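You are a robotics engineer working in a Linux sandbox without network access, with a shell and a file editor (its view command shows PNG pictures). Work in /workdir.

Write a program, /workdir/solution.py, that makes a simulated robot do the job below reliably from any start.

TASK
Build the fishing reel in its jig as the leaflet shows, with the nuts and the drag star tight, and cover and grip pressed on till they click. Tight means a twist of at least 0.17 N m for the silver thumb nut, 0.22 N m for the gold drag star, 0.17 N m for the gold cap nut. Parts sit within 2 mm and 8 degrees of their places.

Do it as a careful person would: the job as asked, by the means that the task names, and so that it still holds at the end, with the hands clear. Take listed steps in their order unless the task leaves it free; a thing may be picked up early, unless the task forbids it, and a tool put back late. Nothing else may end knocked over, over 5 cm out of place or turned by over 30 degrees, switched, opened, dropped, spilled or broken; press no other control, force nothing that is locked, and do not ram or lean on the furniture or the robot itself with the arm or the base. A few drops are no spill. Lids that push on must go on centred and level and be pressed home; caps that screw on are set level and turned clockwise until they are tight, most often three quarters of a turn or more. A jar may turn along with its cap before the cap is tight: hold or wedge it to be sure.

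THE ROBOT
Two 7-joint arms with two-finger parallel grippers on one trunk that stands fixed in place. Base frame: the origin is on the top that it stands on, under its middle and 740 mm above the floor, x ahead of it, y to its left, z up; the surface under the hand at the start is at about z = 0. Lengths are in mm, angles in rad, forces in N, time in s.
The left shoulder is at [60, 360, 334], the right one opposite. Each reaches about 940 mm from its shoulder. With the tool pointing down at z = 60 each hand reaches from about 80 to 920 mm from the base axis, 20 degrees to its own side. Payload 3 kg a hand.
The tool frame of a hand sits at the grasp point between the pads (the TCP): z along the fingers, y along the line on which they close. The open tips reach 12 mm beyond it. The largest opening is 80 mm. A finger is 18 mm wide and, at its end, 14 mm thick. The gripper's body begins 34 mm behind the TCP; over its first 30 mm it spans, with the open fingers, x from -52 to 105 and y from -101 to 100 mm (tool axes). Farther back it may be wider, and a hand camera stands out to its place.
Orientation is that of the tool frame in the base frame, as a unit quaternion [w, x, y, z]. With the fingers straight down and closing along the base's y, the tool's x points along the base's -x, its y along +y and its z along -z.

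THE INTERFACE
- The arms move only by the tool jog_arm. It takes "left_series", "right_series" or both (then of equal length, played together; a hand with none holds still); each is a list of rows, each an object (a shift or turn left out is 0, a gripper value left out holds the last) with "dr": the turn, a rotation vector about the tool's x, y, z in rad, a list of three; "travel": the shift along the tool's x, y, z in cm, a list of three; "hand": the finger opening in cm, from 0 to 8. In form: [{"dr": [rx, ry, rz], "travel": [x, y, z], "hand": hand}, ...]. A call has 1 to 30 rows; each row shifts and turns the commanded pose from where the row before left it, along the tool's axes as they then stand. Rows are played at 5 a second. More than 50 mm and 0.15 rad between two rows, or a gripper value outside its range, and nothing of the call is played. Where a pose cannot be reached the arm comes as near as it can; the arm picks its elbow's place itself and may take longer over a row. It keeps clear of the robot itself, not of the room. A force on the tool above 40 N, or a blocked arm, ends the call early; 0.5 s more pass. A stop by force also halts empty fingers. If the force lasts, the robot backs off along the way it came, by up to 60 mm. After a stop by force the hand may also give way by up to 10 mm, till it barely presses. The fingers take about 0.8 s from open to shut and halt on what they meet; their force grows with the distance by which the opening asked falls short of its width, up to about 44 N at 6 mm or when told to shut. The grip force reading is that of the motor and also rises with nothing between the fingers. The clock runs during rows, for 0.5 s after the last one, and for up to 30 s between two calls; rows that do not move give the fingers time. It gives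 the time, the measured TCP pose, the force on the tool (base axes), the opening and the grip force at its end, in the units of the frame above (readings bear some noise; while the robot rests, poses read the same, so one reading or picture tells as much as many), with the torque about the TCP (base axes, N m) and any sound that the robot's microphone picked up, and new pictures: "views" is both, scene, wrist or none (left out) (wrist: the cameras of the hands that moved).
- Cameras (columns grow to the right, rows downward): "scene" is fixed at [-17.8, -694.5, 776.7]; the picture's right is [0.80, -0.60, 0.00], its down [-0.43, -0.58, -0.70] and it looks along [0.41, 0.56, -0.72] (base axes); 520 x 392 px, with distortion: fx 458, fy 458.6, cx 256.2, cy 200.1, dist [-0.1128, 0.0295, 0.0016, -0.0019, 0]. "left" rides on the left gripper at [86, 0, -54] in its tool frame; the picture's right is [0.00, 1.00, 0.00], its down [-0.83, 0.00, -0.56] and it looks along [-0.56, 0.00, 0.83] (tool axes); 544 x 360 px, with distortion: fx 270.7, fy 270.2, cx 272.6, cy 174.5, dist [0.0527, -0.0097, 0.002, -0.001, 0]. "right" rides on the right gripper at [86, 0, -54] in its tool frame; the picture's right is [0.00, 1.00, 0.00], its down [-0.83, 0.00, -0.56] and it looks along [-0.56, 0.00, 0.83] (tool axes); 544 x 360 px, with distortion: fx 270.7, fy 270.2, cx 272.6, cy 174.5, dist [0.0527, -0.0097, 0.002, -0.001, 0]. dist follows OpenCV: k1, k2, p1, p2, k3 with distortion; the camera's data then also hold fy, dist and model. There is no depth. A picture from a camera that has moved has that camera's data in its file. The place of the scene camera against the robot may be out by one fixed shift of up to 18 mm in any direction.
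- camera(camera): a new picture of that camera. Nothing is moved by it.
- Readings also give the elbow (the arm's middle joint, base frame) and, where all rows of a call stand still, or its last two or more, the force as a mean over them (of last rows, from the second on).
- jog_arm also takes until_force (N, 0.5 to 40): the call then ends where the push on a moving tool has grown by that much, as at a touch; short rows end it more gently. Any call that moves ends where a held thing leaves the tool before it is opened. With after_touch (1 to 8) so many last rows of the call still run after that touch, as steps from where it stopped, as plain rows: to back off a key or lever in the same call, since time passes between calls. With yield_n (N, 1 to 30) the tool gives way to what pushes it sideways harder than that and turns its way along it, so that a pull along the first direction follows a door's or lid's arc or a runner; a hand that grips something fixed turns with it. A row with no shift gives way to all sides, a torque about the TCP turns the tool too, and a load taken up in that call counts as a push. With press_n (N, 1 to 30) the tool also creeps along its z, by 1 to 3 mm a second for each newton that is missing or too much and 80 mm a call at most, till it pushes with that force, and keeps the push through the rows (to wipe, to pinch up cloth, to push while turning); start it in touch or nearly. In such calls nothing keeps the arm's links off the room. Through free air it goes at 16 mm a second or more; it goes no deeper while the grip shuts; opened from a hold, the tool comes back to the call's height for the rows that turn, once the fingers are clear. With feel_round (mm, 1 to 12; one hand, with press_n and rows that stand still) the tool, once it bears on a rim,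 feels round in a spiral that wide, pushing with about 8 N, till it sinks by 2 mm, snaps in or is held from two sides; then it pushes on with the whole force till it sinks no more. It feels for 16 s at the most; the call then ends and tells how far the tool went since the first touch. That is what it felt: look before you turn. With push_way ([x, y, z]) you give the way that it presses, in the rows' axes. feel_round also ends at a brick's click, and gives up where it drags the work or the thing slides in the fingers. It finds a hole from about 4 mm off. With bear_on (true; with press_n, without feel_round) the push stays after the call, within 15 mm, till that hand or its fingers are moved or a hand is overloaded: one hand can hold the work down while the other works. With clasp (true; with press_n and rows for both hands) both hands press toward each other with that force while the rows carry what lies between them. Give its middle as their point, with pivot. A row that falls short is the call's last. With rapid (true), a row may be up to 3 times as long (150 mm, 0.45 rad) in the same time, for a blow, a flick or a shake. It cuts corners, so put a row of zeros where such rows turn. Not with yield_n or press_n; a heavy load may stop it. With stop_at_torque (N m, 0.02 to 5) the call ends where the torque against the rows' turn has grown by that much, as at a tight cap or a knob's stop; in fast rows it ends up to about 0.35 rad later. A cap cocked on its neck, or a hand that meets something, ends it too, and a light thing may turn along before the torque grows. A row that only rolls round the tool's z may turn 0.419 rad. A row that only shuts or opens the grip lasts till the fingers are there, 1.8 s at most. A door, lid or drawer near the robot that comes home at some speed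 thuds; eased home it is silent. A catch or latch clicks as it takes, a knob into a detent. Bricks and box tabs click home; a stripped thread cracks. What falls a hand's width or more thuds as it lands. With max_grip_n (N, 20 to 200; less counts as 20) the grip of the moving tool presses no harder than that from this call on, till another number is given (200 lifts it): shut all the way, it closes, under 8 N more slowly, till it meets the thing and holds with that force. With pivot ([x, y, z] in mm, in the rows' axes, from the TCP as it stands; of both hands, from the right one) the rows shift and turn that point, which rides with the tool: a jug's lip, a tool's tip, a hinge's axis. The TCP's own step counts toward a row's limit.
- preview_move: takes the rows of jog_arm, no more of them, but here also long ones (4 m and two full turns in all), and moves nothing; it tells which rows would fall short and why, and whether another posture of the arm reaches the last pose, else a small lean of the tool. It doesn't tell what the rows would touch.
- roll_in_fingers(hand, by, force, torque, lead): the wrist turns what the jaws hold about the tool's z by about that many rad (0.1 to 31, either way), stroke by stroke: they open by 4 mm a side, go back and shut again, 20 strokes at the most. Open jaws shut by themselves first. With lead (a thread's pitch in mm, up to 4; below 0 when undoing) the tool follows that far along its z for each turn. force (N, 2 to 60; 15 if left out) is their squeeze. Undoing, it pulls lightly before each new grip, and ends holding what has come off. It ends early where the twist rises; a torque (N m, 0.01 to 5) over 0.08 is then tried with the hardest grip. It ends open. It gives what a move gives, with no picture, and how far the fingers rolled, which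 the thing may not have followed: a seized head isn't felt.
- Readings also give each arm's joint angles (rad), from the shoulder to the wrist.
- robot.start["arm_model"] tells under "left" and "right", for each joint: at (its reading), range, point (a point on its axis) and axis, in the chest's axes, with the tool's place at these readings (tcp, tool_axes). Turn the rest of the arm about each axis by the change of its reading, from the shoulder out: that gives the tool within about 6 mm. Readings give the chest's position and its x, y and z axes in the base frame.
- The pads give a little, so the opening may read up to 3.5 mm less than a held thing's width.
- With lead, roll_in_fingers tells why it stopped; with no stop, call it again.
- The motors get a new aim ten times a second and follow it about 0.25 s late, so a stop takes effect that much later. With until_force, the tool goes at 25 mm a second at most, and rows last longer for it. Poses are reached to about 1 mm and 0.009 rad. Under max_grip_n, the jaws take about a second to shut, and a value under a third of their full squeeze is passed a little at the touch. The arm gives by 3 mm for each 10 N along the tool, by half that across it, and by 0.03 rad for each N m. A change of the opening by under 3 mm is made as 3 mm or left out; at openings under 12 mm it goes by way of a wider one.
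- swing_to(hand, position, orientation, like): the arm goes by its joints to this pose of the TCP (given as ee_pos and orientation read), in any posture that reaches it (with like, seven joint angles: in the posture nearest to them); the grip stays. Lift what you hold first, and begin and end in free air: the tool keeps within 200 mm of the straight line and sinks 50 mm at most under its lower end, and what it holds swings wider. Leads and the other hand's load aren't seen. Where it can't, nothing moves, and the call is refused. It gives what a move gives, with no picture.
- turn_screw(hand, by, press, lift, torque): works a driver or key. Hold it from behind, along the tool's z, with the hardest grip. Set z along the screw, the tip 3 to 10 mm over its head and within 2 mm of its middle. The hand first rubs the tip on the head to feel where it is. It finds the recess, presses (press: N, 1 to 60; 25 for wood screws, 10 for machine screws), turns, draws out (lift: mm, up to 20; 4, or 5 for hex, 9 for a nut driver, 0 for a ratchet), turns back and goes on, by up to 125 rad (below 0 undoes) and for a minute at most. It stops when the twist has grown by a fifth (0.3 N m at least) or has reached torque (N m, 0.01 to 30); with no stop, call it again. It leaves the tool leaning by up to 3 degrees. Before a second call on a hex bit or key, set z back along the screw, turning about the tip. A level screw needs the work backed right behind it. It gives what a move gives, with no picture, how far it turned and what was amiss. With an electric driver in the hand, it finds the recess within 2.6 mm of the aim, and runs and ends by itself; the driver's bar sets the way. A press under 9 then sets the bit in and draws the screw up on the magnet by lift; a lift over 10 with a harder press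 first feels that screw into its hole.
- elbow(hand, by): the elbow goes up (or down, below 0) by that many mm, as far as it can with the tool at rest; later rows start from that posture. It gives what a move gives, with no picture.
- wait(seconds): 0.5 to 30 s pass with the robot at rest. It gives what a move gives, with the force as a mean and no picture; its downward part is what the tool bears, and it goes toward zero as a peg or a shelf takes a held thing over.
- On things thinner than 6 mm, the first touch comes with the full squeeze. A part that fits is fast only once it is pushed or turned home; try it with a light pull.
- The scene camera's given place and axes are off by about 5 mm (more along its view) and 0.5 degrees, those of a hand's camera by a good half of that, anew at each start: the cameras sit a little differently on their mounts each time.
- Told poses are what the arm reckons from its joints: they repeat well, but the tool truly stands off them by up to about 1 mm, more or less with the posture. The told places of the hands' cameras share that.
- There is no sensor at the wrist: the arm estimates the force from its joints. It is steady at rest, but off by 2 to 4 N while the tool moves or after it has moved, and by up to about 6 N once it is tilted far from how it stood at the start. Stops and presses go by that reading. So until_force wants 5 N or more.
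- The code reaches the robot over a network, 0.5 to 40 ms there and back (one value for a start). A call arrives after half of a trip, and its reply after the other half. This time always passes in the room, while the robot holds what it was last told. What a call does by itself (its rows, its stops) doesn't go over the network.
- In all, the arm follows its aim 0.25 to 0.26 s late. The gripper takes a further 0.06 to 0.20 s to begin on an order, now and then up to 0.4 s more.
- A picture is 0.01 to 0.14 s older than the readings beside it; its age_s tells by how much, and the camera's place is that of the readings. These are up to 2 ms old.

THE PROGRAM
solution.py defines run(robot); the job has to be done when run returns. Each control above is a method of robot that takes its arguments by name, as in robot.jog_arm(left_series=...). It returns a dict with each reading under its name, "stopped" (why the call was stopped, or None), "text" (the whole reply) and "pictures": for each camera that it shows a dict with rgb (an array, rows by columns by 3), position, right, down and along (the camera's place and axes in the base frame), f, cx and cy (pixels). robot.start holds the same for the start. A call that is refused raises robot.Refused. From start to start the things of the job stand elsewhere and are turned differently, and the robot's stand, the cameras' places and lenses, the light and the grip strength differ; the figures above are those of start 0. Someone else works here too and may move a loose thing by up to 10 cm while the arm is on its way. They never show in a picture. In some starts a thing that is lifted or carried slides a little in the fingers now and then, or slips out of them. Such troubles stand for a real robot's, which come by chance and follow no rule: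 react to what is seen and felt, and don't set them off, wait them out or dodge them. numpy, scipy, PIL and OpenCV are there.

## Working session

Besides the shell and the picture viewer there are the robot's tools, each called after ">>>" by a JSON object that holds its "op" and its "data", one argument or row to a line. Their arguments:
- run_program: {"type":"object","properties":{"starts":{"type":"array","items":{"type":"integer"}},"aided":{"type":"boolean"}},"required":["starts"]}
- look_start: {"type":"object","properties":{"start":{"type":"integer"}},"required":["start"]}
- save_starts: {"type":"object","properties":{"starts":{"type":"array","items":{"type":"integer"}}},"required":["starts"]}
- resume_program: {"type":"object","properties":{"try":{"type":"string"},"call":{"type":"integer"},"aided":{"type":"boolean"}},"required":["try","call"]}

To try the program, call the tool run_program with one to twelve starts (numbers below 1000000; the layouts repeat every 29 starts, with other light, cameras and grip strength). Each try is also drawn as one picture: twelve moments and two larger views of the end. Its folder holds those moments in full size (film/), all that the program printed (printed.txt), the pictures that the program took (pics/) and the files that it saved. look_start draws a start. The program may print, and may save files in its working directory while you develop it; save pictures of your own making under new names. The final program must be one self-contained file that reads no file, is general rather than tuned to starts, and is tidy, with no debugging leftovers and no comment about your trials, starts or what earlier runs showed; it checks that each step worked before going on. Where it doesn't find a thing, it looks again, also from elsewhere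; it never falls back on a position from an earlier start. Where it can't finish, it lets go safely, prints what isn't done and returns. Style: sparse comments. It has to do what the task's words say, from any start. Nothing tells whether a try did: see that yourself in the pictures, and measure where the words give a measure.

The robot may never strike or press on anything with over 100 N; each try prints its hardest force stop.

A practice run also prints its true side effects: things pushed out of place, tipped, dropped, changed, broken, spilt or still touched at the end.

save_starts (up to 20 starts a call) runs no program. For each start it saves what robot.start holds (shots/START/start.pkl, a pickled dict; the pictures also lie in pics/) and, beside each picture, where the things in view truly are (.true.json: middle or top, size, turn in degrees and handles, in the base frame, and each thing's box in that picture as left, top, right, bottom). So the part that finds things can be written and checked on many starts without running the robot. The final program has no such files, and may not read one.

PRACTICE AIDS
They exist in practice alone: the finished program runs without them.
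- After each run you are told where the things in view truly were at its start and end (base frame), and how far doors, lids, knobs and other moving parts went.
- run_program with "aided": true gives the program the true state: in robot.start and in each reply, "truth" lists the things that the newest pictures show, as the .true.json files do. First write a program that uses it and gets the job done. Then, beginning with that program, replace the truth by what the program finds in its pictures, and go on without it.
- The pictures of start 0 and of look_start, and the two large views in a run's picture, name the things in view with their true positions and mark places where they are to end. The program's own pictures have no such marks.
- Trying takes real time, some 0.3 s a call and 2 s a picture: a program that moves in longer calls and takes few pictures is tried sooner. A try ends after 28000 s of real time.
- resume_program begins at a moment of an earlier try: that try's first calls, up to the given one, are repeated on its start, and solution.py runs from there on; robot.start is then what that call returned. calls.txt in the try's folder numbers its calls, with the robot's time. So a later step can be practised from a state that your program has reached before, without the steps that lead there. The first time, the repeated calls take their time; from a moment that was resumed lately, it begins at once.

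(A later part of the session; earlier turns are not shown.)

```bash
cd /workdir/dev; cat view.py hand.py kin.py room.py arm.py
```

```text
def sample(image, pixels, how=cv2.INTER_LINEAR):
    return cv2.remap(image, pixels.astype(np.float32), None, how, borderMode=cv2.BORDER_REPLICATE)


def blur(image, sigma):
    return cv2.GaussianBlur(image.astype(np.float32), (0, 0), sigma)


def above(value, level, width):
    return np.clip((value - level) / (2 * width) + 0.5, 0, 1)


def white_of(picture):
    """The camera's colour cast, read from the open grey fingers in the picture's corners."""
    corners = np.log(blur(picture["rgb"], 1.5) + 6)[-25:, np.r_[:60, -60:0]].reshape(-1, 3)
    grey = corners[corners.mean(1) >= np.median(corners.mean(1))].mean(0)
    return np.exp(np.clip(grey - grey.mean(), -0.12, 0.12)).astype(np.float32)


class View:
    """One picture of a hand camera."""

    def __init__(self, picture, hand, tool, gap, mount, white):
        self.hand, self.tool, self.gap, self.mount = hand, tool, gap, mount
        self.rgb = picture["rgb"] / white
        self.size = np.array(self.rgb.shape[1::-1])
        self.focal = np.array([picture["f"], picture.get("fy", picture["f"])])
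        self.centre = np.array([picture["cx"], picture["cy"]])
        self.dist = np.array(picture.get("dist", np.zeros(5)), float)
        axes = Rotation.from_matrix(np.c_[picture["right"], picture["down"], picture["along"]]).as_matrix()
        self.told = pose(picture["position"], axes)
        self.tone = np.log(blur(self.rgb, 0.6) + 14) @ np.float32([[0.33, 1.3, 0.6], [0.34, -1.3, 0.6], [0.33, 0, -1.2]])
        self.bare = np.pad(np.ones(self.size[::-1] - 4, np.uint8), 2)
        self.free = self.bare

    @property
    def frame(self):
        return self.told @ self.mount

    @property
    def eye(self):
        return self.frame[:3, 3]

    def project(self, points):
        return self.pixels(apply(inv(self.frame), points))

    def pixels(self, p):
        depth = np.maximum(p[..., 2], 1e-3)
        x, y = np.clip(p[..., 0] / depth, -1.5, 1.5), np.clip(p[..., 1] / depth, -1.5, 1.5)
        k1, k2, p1, p2, k3 = self.dist.tolist()
        r = x * x + y * y
        radial = 1 + r * (k1 + r * (k2 + r * k3))
        bent = [x * radial + 2 * p1 * x * y + p2 * (r + 2 * x * x), y * radial + 2 * p2 * x * y + p1 * (r + 2 * y * y)]
        return np.stack(bent, -1) * self.focal.astype(p.dtype) + self.centre.astype(p.dtype)

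    def rays(self, pixels):
        plain = (np.reshape(pixels, (-1, 1, 2)).astype(float) - self.centre) / self.focal
        plain = cv2.undistortPoints(plain, np.eye(3), self.dist)[:, 0]
        return unit(np.c_[plain, np.ones(len(plain))]) @ self.frame[:3, :3].T

    def cells(self, pixels):
        """Row and column of each pixel; those outside the picture get its rim, which is never free."""
        index = np.clip(pixels + 0.5, 0, self.size - 1).astype(np.int32)
        return index[..., 1], index[..., 0]

    def frames(self, points, radius=0.0):
        """Whether balls round these points reach into the picture."""
        p = apply(inv(self.frame), points)
        return (np.abs(p[..., :2]) < p[..., 2:] * self.size / self.focal / 2 + radius).all(-1) & (p[..., 2] > 0)

    def shows(self, points):
        return (self.free[self.cells(self.project(points))] > 0) & self.frames(points)

    def cover(self, mask, points, margin):
        """Blank the outline of a convex cloud of points."""
        p = apply(inv(self.frame), points)
        if not self.frames(points).all():
            ends = p[::max(1, len(p) // 8)]
            p = np.vstack([p, np.linspace(ends[:, None], ends[None], 25).reshape(-1, 3)])
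        p = p[p[:, 2] > 5]
        if len(p):
            outline = cv2.convexHull(np.round(self.pixels(p)).astype(np.int32))
            cv2.fillConvexPoly(mask, outline, 0)
            if margin:
                cv2.polylines(mask, [outline], True, 0, 2 * margin)

    def screen(self, things, target=None):
        """Leave out the pixels of these things, or only of their pieces that are nearer than the target."""
        self.free = self.bare.copy()
        limit = np.inf if target is None else np.linalg.norm(target - self.eye)
        for thing in things:
            if thing.kind.endswith("board") or not self.frames(thing.middle, 1.5 * thing.shape.radius):
                continue
            for cloud in thing.shape.clouds[thing.shape.slab:]:
                cloud = apply(thing.pose, cloud)
                if np.linalg.norm(cloud.mean(0) - self.eye) < limit:
                    self.cover(self.free, cloud, round(1.5 + thing.shape.cell))

    @cached_property
    def evidence(self):
        """Per pixel, from -100 to 100: each material facing up and facing aside, then edges of 8 slants."""
        light = np.log(blur(self.rgb, 0.6) + 8)
        red, blue, light = light[..., 0] - light[..., 1], light[..., 2] - light[..., 1], light.mean(2)
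        mat = above(-red, 0.08, 0.03) * above(red, -0.45, 0.1) * above(blue, -0.3, 0.05)
        wood = above(red, 0.1, 0.03) * above(-blue, 0.2, 0.04) * above(blue, -0.6, 0.05)
        ground = (mat + wood)[::4, ::4] + 1e-3
        level = blur(ground * (light - 0.33 * wood)[::4, ::4], 10) / blur(ground, 10)
        light = light - cv2.resize(level, self.size)
        grey = above(-np.hypot(red + 0.01, np.minimum(blue, np.maximum(blue - 0.08, 0))), -0.085, 0.035)
        bright, dark = above(light, 0.6, 0.15), above(-light, 0.75, 0.25)
        gold = above(red, -0.03, 0.05) * np.maximum(above(-blue, 0.6, 0.06), above(-blue, 0.17, 0.05) * above(light, 0.72, 0.08))
        braid = above(-red, 0.45, 0.1)
        silver = np.maximum(grey * above(light, 0.2, 0.15), bright * (1 - gold) * above(blue, -0.17, 0.04))
        black = np.maximum(grey * above(-light, -0.7, 0.15), 0.8 * dark * (1 - gold) * (1 - braid))
        plain = (mat + wood) * above(light - 0.33 * wood, -0.3, 0.15)
        maps = [2 * gold - 1, np.maximum(2 * gold - 1, 0.6 * dark - 0.6),
                2 * silver - 1, np.maximum(grey, silver) * 0.8 - 0.2 * plain - np.maximum(gold, braid),
                2 * black - 1, 2 * black - 1, 2 * braid - 1, np.maximum(2 * braid - 1, dark - 1),
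                wood - mat, np.maximum(wood - mat, dark - 1), 1 - 2 * mat, 1 - 2 * (mat + wood)]
        across, down = (cv2.Sobel(self.tone, -1, i, 1 - i, scale=0.125) for i in (1, 0))
        xx, xy, yy = ((a * b).sum(2) for a, b in ((across, across), (across, down), (down, down)))
        for angle in np.arange(8) * np.pi / 8:
            c, s = np.float32([np.cos(angle), np.sin(angle)])
            steep = np.sqrt(np.maximum(c * c * xx + 2 * c * s * xy + s * s * yy, 0))
            steep = np.maximum(steep - 1.2 * np.sqrt(np.maximum(xx + yy - steep ** 2, 0)) - 0.015, 0)
            maps.append(1.6 * blur(steep / (steep + 0.08), 0.6) - 0.35)
        return (100 * np.clip(np.dstack(maps), -1, 1)).astype(np.int8)

    def edge_offsets(self, pixels, normals, reach):
        """Distance along each normal to the likeliest edge, and how strong that edge is."""
        steps = np.arange(-reach - 1, reach + 1.1, 0.5)
        across = normals[:, ::-1] * [1, -1]
        line = pixels[:, None] + steps[:, None] * normals[:, None]
        profile = sum(sample(self.tone, line + s * across[:, None], cv2.INTER_CUBIC) for s in (-1, 0, 1)) / 3
        slope = np.linalg.norm(profile[:, 2:] - profile[:, :-2], axis=2)
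        left, mid, right = slope[:, :-2], slope[:, 1:-1], slope[:, 2:]
        steps = steps[2:-2]
        merit = np.where((mid >= left) & (mid >= right), mid / (mid + 0.15), 0) * np.exp(-0.7 * (steps / reach) ** 2)
        pick = np.arange(len(pixels)), merit.argmax(1)
        shift = 0.25 * (right[pick] - left[pick]) / np.maximum(2 * mid[pick] - left[pick] - right[pick], 1e-6)
        return steps[pick[1]] + np.clip(shift, -0.25, 0.25), mid[pick] * (merit[pick] > 0)
CAMERA, CAMERA_AXIS = np.array([86.0, 0, -54]), unit(np.array([-0.563, 0, 0.826]))

# Boxes in the tool frame: middle, half sizes, pitch. A finger's y counts from its pad.
BODY_BOXES = [((0, 0, -44), (18.5, 103, 10), 0), ((0, 0, -65), (21, 104, 11), 0), ((0, 0, -97), (25, 104, 21), 0),
              ((-40, 0, -64), (13, 16.5, 19), 0), ((93, 0, -67), (13, 13, 13), -0.6), ((55, 0, -86), (33, 5, 5), -0.35),
              ((0, 22, -143), (46, 70, 28), 0)]
FINGER_BOXES = [((0, 7.8, 2.1), (9.2, 7.8, 10.1), 0), ((0, 15, -14), (10, 7, 6), 0), ((0, 19, -27), (10.5, 7, 7), 0)]
CORNERS = np.argwhere(np.ones((2, 2, 2))) * 2.0 - 1
BODY_CORNERS = np.vstack([CORNERS * half @ turn(Y * pitch).T + middle for middle, half, pitch in BODY_BOXES])


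def box_distance(points, boxes):
    least = np.full(points.shape[:-1], np.inf, np.float32)
    for middle, half, pitch in boxes:
        x, y, z = (points[..., i] - np.float32(middle[i]) for i in range(3))
        if pitch:
            c, s = np.float32([np.cos(pitch), np.sin(pitch)])
            x, z = c * x - s * z, s * x + c * z
        x, y, z = (np.abs(v) - np.float32(h) for v, h in zip((x, y, z), half))
        outside = np.sqrt(np.maximum(x, 0) ** 2 + np.maximum(y, 0) ** 2 + np.maximum(z, 0) ** 2)
        least = np.minimum(least, outside + np.minimum(np.maximum(np.maximum(x, y), z), 0))
    return least


def hand_distance(points, gap):
    """Distance of points in the tool frame from the hand."""
    beside = points.copy()
    beside[..., 1] = np.abs(points[..., 1]) - gap / 2
    return np.minimum(box_distance(points, BODY_BOXES), box_distance(beside, FINGER_BOXES))


def finger_clouds(gap):
    return [(CORNERS * half + middle + Y * gap / 2) * [1, side, 1] for middle, half, _ in FINGER_BOXES for side in (1, -1)]


def into_tools(tools, points):
    return ((points - tools[:, None, :3, 3]) @ tools[:, :3, :3]).astype(np.float32)


def from_tools(tools, points):
    return points @ tools[:, :3, :3].mT + tools[:, None, :3, 3]


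def link_balls(chain, q):
    """The arm as balls: the first 6 stand with the base, then come upper arm, elbow, forearm and wrist."""
    tool, p, a = chain.forward(q)
    shoulder, elbow, wrist = p[:, 0], p[:, 3], p[:, 4]
    foot, bend = shoulder * [1, 1, 0], wrist + unit(a[:, 4]) * ((elbow - wrist) * a[:, 4]).sum(1, keepdims=True)
    balls = [(foot + [-10, 0, 30], 88), (foot + Z * 100, 75), (foot + Z * 175, 62), (foot + Z * 250, 68),
             (shoulder + 55 * a[:, 1], 66), (shoulder - 55 * a[:, 1], 66)]
    balls += [(shoulder + t * (p[:, 2] - shoulder), 64) for t in (0.35, 0.6, 0.85)]
    balls += [(elbow + s * a[:, 3], 62) for s in (-50, 50)]
    balls += [(wrist + t * (bend - wrist), 60) for t in (0.9, 0.7, 0.5, 0.3)]
    balls += [(wrist + s * a[:, 5], 54) for s in (-45, 45)]
    balls += [(tool[:, :3, 3] - d * tool[:, :3, 2], 48) for d in (185, 240)]
    return tool, np.stack([b[0] for b in balls], 1), np.array([b[1] for b in balls], float)


def view_poses(target, distances, slopes, headings):
    """Tool poses whose camera looks at the target, sloping from the vertical."""
    tools = []
    for distance, slope, heading in product(distances, slopes, headings):
        rot = turn(Z * deg(heading)) @ turn(Y * (np.arcsin(-CAMERA_AXIS[0]) - deg(slope))) @ DOWN
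        tools.append(pose(target - rot @ (CAMERA + distance * CAMERA_AXIS), rot))
    return np.array(tools)
class Chain:
    """Kinematics of one arm, for batches of postures."""

    def __init__(self, model, chest_pos, chest_axes):
        axes = np.array(chest_axes, float)
        self.at = np.array(model["at"])
        self.low, self.high = np.array(model["range"]).T
        self.point = np.array(model["point"]) @ axes + chest_pos
        self.axis = unit(np.array(model["axis"]) @ axes)
        self.tool = pose(np.array(model["tcp"]) @ axes + chest_pos, (np.array(model["tool_axes"]) @ axes).T)

    def forward(self, q):
        """Tool poses, and the place and axis of each joint."""
        q = np.atleast_2d(q)
        rot, shift = np.tile(np.eye(3), (len(q), 1, 1)), np.zeros((len(q), 3))
        points, axes = [], []
        for j in range(7):
            points.append(rot @ self.point[j] + shift)
            axes.append(rot @ self.axis[j])
            k, a = skew(self.axis[j]), (q[:, j] - self.at[j])[:, None, None]
            rot = rot @ (np.eye(3) + np.sin(a) * k + (1 - np.cos(a)) * (k @ k))
            shift = points[-1] - rot @ self.point[j]
        tool = np.tile(np.eye(4), (len(q), 1, 1))
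        tool[:, :3, :3] = rot @ self.tool[:3, :3]
        tool[:, :3, 3] = rot @ self.tool[:3, 3] + shift
        return tool, np.stack(points, 1), np.stack(axes, 1)

    def slack(self, q):
        return np.minimum(q - self.low, self.high - q)

    def solve(self, goals, seed=None, swivel=None, rounds=45):
        """Postures for tool poses and their distance from the joint stops (below 0: out of reach)."""
        goals = np.reshape(goals, (-1, 4, 4))
        q = self.guess(goals, swivel) if seed is None else np.array(np.broadcast_to(seed, (len(goals), 7)))
        for i in range(rounds):
            tool, points, axes = self.forward(q)
            miss = np.hstack([(goals[:, :3, 3] - tool[:, :3, 3]) / 300, rotvec(goals[:, :3, :3] @ tool[:, :3, :3].mT)])
            jac = np.concatenate([np.cross(axes, tool[:, None, :3, 3] - points) / 300, axes], 2).mT
            ease = np.clip(self.slack(q) / 0.25, 0.02, 1)[:, :, None]
            inverse = ease * jac.mT @ np.linalg.inv(jac @ (ease * jac.mT) + 1e-4 * np.eye(6))
            wish = np.zeros_like(q)
            if i < rounds - 6:
                wish = 0.5 * (np.exp((self.low - q) / 0.2) - np.exp((q - self.high) / 0.2))
                if swivel is not None:
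                    wish[:, 2] += 0.3 * (swivel - q[:, 2])
            step = wish + (inverse @ (miss - (jac @ wish[..., None])[..., 0])[..., None])[..., 0]
            step /= np.maximum(1, np.abs(step).max(1, keepdims=True) / 0.35)
            q = np.clip(q + step, self.low, self.high)
        return q, np.where(np.linalg.norm(miss, axis=1) < 0.002, self.slack(q).min(1), -1)

    def guess(self, goals, swivel):
        reach = goals[:, :3, 3] - 200 * goals[:, :3, 2] - self.point[0]
        q = np.tile([0, -0.2, 0, 2.3, 0, 1.1, 0.0], (len(goals), 1))
        q[:, 0] = np.arctan2(reach[:, 1], np.maximum(reach[:, 0], 30)) * self.axis[0, 2] - 0.8 * swivel
        q[:, 2] = swivel
        tool, _, axes = self.forward(q)
        x, want = tool[:, :3, 0], goals[:, :3, 0]
        roll = np.arctan2((np.cross(x, want) * axes[:, 6]).sum(1), (x * want).sum(1))
        middle = (self.low[6] + self.high[6]) / 2
        q[:, 6] = np.clip(middle + wrap(roll - middle), self.low[6] + 0.1, self.high[6] - 0.1)
        return q
class Thing:
    def __init__(self, kind, place, score=0.0):
        self.kind, self.shape, self.pose, self.score = kind, shape_of(kind), place, score
        self.views, self.moves = [], 0

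    @property
    def middle(self):
        return apply(self.pose, self.shape.middle)

    @property
    def points(self):
        return apply(self.pose, self.shape.shell)

    def touches(self, other):
        return (np.linalg.norm(self.middle - other.middle) < self.shape.radius + other.shape.radius + 3
                and cKDTree(other.points).query(self.points[::2], distance_upper_bound=3.5)[0].min() < 3.5)

    def meets(self, other):
        """Whether a good part of either body lies within the other's outline."""
        return any((apply(inv(b.pose) @ a.pose, a.shape.skin[::5]) @ b.shape.facets[:, :3].T + b.shape.facets[:, 3] < 3)
                   .all(1).mean() > 0.3 for a, b in ((self, other), (other, self)) if np.linalg.norm(a.middle - b.middle) < 90)


class Room:
    """What is known to stand on the bench."""

    def __init__(self):
        self.jig = self.leaflet = None
        self.trunk, self.boards, self.parts, self.built = [Thing("post", pose())], [], [], []
        self.mat = np.array([[0.0, -500], [630, 590]])

    def things(self, without=()):
        return [t for t in (self.jig, self.leaflet, *self.trunk, *self.boards, *self.parts, *self.built)
                if t and t not in without]

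    def seats(self, kind):
        board, spots = SEATS.get(kind, (0, []))
        return apply(self.boards[board].pose, np.reshape(spots, (-1, 3)))

    def floor(self, points, margin=0.0):
        """Height of the flat top under each point."""
        height = np.zeros(points.shape[:-1])
        for slab in filter(None, (*self.boards, self.jig)):
            corner = slab.shape.clouds[0].max(0)
            over = (np.abs(apply(inv(slab.pose), points)[..., :2]) < corner[:2] + margin).all(-1)
            height = np.where(over, np.maximum(height, corner[2]), height)
        return height

    def plain_floor(self, thing, same):
        """The height on which a thing must rest squarely, if it has nothing to lean on."""
        for seat in self.seats(thing.kind):
            if np.linalg.norm(thing.middle - thing.shape.middle - seat) < 3.5:
                return None if any(thing.touches(t) for t in self.parts if t is not same) else seat[2]
        heights = np.r_[self.floor(thing.points, 2), self.floor(thing.points, -2)]
        if np.ptp(heights) == 0 and not any(thing.touches(t) for t in self.things([same])):
            return heights[0]

    def wall_distance(self, points):
        return (self.mat[1] - points[..., :2]).min(-1)

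    def on_bench(self, points):
        return ((points[..., :2] > self.mat[0]) & (points[..., :2] < self.mat[1])).all(-1)

    def points(self, without=()):
        return np.vstack([thing.points for thing in self.things(without)])

    def hand_room(self, tools, gap, points, cap=20.0):
        """For each tool pose: the hand's distance from things and walls, and its height over the flat tops."""
        room, over = np.full((2, len(tools)), cap)
        for boxes, corners, spare in ((BODY_BOXES, BODY_CORNERS, 1), (FINGER_BOXES, np.vstack(finger_clouds(gap)), 0)):
            corners = from_tools(tools, corners)
            over = np.minimum(over, (corners[..., 2] - self.floor(corners, 2)).min(1) - spare)
            room = np.minimum(room, self.wall_distance(corners).min(1) - 5)
            for i in range(0, len(tools), 16):
                box = corners[i:i + 16].reshape(-1, 3)
                near = points[((points > box.min(0) - cap) & (points < box.max(0) + cap)).all(1)]
                if len(near):
                    near = into_tools(tools[i:i + 16], near[::2] if spare and len(near) > 600 else near)
                    if not spare:
                        near[..., 1] = np.abs(near[..., 1]) - gap / 2
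                    room[i:i + 16] = np.minimum(room[i:i + 16], box_distance(near, boxes).min(1) - spare)
        return room, over
CLUTTER = 110.0


class Trouble(Exception):
    """A step did not go as planned."""


class Arm:
    def __init__(self, robot, readings, hand, room):
        self.robot, self.readings, self.hand, self.room = robot, readings, hand, room
        self.side = 1 if hand == "left" else -1
        self.chain = Chain(readings["arm_model"][hand], np.array(readings["chest position"]), readings["chest axes"])
        self.aim = self.tool
        self.mount, self.white = np.eye(4), white_of(readings["pictures"][hand])
        room.trunk.append(Thing("arm base", pose(self.chain.point[0] * [1, 1, 0])))
        self.other = self.load = self.load_pose = None
        rests = [pose([x, y * self.side, z], DOWN) for x, y, z in ((320, 360, 660), (390, 330, 380), (330, 40, 380))]
        self.rests = self.chain.solve(np.array(rests), swivel=0.0)[0]
        self.home = self.rests[0]

    def read(self, name):
        return np.array(self.readings[f"{self.hand}_{name}"])

    @property
    def tool(self):
        return pose(self.read("ee_pos"), Rotation.from_quat(self.read("orientation"), scalar_first=True).as_matrix())

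    @property
    def joints(self):
        return self.read("joint angles")

    @property
    def gap(self):
        return float(self.read("finger_gap"))

    @property
    def parked(self):
        return np.abs(self.joints - self.home).max() < 0.15

    def call(self, name, **arguments):
        try:
            reply = getattr(self.robot, name)(**arguments)
        except self.robot.Refused as refusal:
            raise Trouble(f"{name} was refused: {refusal}") from None
        self.readings.update(reply)
        return reply

    def look(self):
        picture = self.call("camera", camera=self.hand)["pictures"][self.hand]
        view = View(picture, self.hand, self.tool, self.gap, self.mount, self.white)
        clouds = [apply(self.tool, cloud) for cloud in finger_clouds(self.gap)] + [apply(self.other.tool, BODY_CORNERS)]
        for arm, count in ((self, 13), (self.other, 19)):
            _, balls, radii = link_balls(arm.chain, arm.joints)
            clouds += [ball + radius * OUTLOOKS[::5] for ball, radius in zip(balls[0, 1:count], radii[1:])]
        for cloud in clouds:
            view.cover(view.bare, cloud, 3)
        return view

    def rows_through(self, goals, step, twist):
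        rows, at = [], self.aim
        for goal in goals:
            shift, rot = goal[:3, 3] - at[:3, 3], rotvec(at[:3, :3].T @ goal[:3, :3])
            n = int(max(1, np.ceil(np.linalg.norm(shift) / step), np.ceil(np.linalg.norm(rot) / twist)))
            rows += [{"dr": (rot / n).tolist(), "travel": (shift @ at[:3, :3] @ turn(rot * i / n) / n / 10).tolist()}
                     for i in range(n)]
            at = goal
        return rows

    def jog(self, *goals, step=30.0, twist=0.14, rest=0, **options):
        """Straight moves through the goals; the reply tells whether they were stopped."""
        rows = self.rows_through(goals, step, twist) + [{"travel": [0, 0, 0]}] * rest
        for i in range(0, len(rows), 30):
            reply = self.call("jog_arm", **{f"{self.hand}_series": rows[i:i + 30]}, **options)
            if reply["stopped"]:
                break
        self.aim = goals[-1] if goals else self.aim
        off = inv(self.aim) @ self.tool
        if reply["stopped"] or "press_n" in options or "yield_n" in options or np.linalg.norm(off[:3, 3]) > 8:
            self.aim = self.tool
        return reply

    def move(self, *goals, **options):
        reply = self.jog(*goals, **options)
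        if reply["stopped"] or np.linalg.norm(self.tool[:3, 3] - goals[-1][:3, 3]) > 4:
            raise Trouble(f"the {self.hand} arm did not get through: {reply['stopped'] or 'out of reach'}")

    def settle(self, goal):
        """Take out what the joints' friction leaves of a small miss."""
        for _ in range(3):
            miss = inv(self.tool) @ goal
            if np.linalg.norm(miss[:3, 3]) < 0.2 and np.linalg.norm(rotvec(miss[:3, :3])) < 0.004:
                break
            self.jog(self.aim @ miss)
        log("  settled", _, (inv(self.tool) @ goal)[:3, 3], rotvec((inv(self.tool) @ goal)[:3, :3]) * 100)

    def grip(self, gap, **options):
        return self.call("jog_arm", **{f"{self.hand}_series": [{"hand": float(np.clip(gap, 0, 80)) / 10}]}, **options)

    def link_room(self, q, beside):
        """Distance of the arm from the walls, the tall things, itself and the other arm."""
        tools, balls, radii = link_balls(self.chain, q)
        moving, size = balls[:, 6:], radii[6:]
        room = [(np.minimum(self.room.wall_distance(moving), moving[..., 2] - 10) - size).min(1) - 5]
        tall = self.room.points([self.load])
        tall = tall[tall[:, 2] > 40]
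        room.append((cKDTree(tall).query(moving, distance_upper_bound=150)[0] - size).min(1))
        own = np.linalg.norm(balls[:, 13:, None] - balls[:, None, :7], axis=3) - radii[13:, None] - radii[:7]
        room.append(own.min((1, 2)))
        reach = hand_distance(into_tools(tools, balls[:, :15]), self.gap) - radii[:15]
        room.append(np.minimum(reach[:, :11].min(1), reach[:, 11:].min(1) + 12))
        far_tool, far, far_radii = link_balls(self.other.chain, beside)
        far = np.vstack([far[0], apply(far_tool[0], np.array([[0, -65, -70], [0, 65, -70], [85, 0, -65], [0, 0, -20]]))])
        far_radii = np.r_[far_radii, 58, 58, 32, 55]
        room.append((np.linalg.norm(moving[:, :, None] - far, axis=3) - size[:, None] - far_radii).min((1, 2)) - 10)
        room.append((hand_distance(into_tools(tools, far), self.gap) - far_radii).min(1) - 10)
        return np.min(room, 0)

    def postures(self, goals, swivels=(0.0, 0.6, -0.6, 1.2, -1.2)):
        """A posture for each tool pose, and its cost (infinite where there is none)."""
        best, cost = np.zeros((len(goals), 7)), np.full(len(goals), np.inf)
        for swivel in swivels:
            todo = np.flatnonzero(cost > 0.3 + abs(swivel) / 2)
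            if not len(todo):
                break
            q, slack = self.chain.solve(goals[todo], swivel=swivel)
            room = self.link_room(q, self.other.home)
            new = abs(swivel) / 2 + 6 * np.maximum(0, 0.25 - slack) + np.maximum(0, 25 - room) / 12
            new[(slack < 0.04) | (room < 2)] = np.inf
            better = new < cost[todo]
            best[todo[better]], cost[todo[better]] = q[better], new[better]
        return best, cost

    def free_room(self, q, beside):
        tools = self.chain.forward(q)[0]
        points = self.room.points([self.load])
        room = np.minimum(np.minimum(*self.room.hand_room(tools, self.gap, points)), self.link_room(q, beside) + 8)
        if self.load:
            held = from_tools(tools @ self.load_pose, self.load.shape.shell[::3])
            room = np.minimum(room, cKDTree(points).query(held, distance_upper_bound=30)[0].min(1) - 2)
            room = np.minimum(room, np.minimum(held[..., 2] - self.room.floor(held, 3), self.room.wall_distance(held)).min(1))
        return room

    def route(self, goal):
        """Postures between which the arm can swing clear of everything, ending with the goal."""
        nodes = [self.joints, goal, *self.rests]
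        for q in nodes[:2]:
            tool = self.chain.forward(q)[0][0]
            out = unit((tool[:3, 3] - self.chain.point[0]) * [1, 1, 0])
            lifted = [shifted(tool, up * Z + far * out) for up, far in product((50, 130, 230), (-50, 0, 60, 140))]
            lifted += [shifted(tool, -back * tool[:3, 2]) for back in (50, 130)]
            found, slack = self.chain.solve(np.array(lifted), q, rounds=25)
            nodes += list(found[slack > 0.03])
        nodes = np.array(nodes)
        room = self.free_room(nodes, self.other.joints)
        keep = (room > 12) | (np.arange(len(nodes)) < 2)
        nodes, need = nodes[keep], np.minimum(room[keep] - 1.5, 15)
        tools = self.chain.forward(nodes)[0]
        lowest = from_tools(tools @ self.load_pose, self.load.shape.corners)[..., 2].min(1) if self.load else np.inf
        depth = np.clip(CLUTTER - np.minimum(tools[:, 2, 3] - 15, lowest), 0, 30)
        across = np.linalg.norm(tools[:, None, :2, 3] - tools[:, :2, 3], axis=2)
        length, checked = np.linalg.norm(nodes[:, None] - nodes, axis=2) + 0.6 + across * (depth[:, None] + depth) / 2500, set()
        while True:
            total, before = dijkstra(length, indices=0, return_predecessors=True)
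            if np.isinf(total[1]):
                raise Trouble(f"the {self.hand} arm has no free way")
            path = [1]
            while path[0]:
                path.insert(0, before[path[0]])
            for a, b in set(zip(path, path[1:])) - checked:
                tools = self.chain.forward(nodes[[a, b]])[0]
                n = int(4 + np.linalg.norm(tools[0, :3, 3] - tools[1, :3, 3]) / 12 + np.abs(nodes[a] - nodes[b]).max() * 10)
                ends = np.minimum(np.arange(n)[:, None] * [1, -1] + [0, n - 1], 8) * 1.5 + need[[a, b]]
                between = self.free_room(np.linspace(nodes[a], nodes[b], n), self.other.joints)
                if (between < np.minimum(ends.min(1) - 1.5, 15)).any():
                    length[a, b] = length[b, a] = 0
                    break
                checked.add((a, b))
            else:
                return nodes[path[1:]]

    def travel(self, q, tool=None):
        stops = []
        for node in self.route(q):
            last = stops[-1] if stops else self.joints
            n = int(np.ceil(np.abs(node - last)[:6].max() / 0.9 + 1e-6))
            stops += list(np.linspace(last, node, n + 1)[1:])
        for stop in stops:
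            goal = self.chain.forward(stop)[0][0] if tool is None or stop is not stops[-1] else tool
            reply = self.call("swing_to", hand=self.hand, position=goal[:3, 3].tolist(), like=stop.tolist(),
                              orientation=Rotation.from_matrix(goal[:3, :3]).as_quat(scalar_first=True).tolist())
            self.aim = self.tool if reply["stopped"] else goal
            if reply["stopped"]:
                raise Trouble(f"the {self.hand} arm was stopped: {reply['stopped']}")

    def park(self):
        if not self.parked:
            self.travel(self.home)
```

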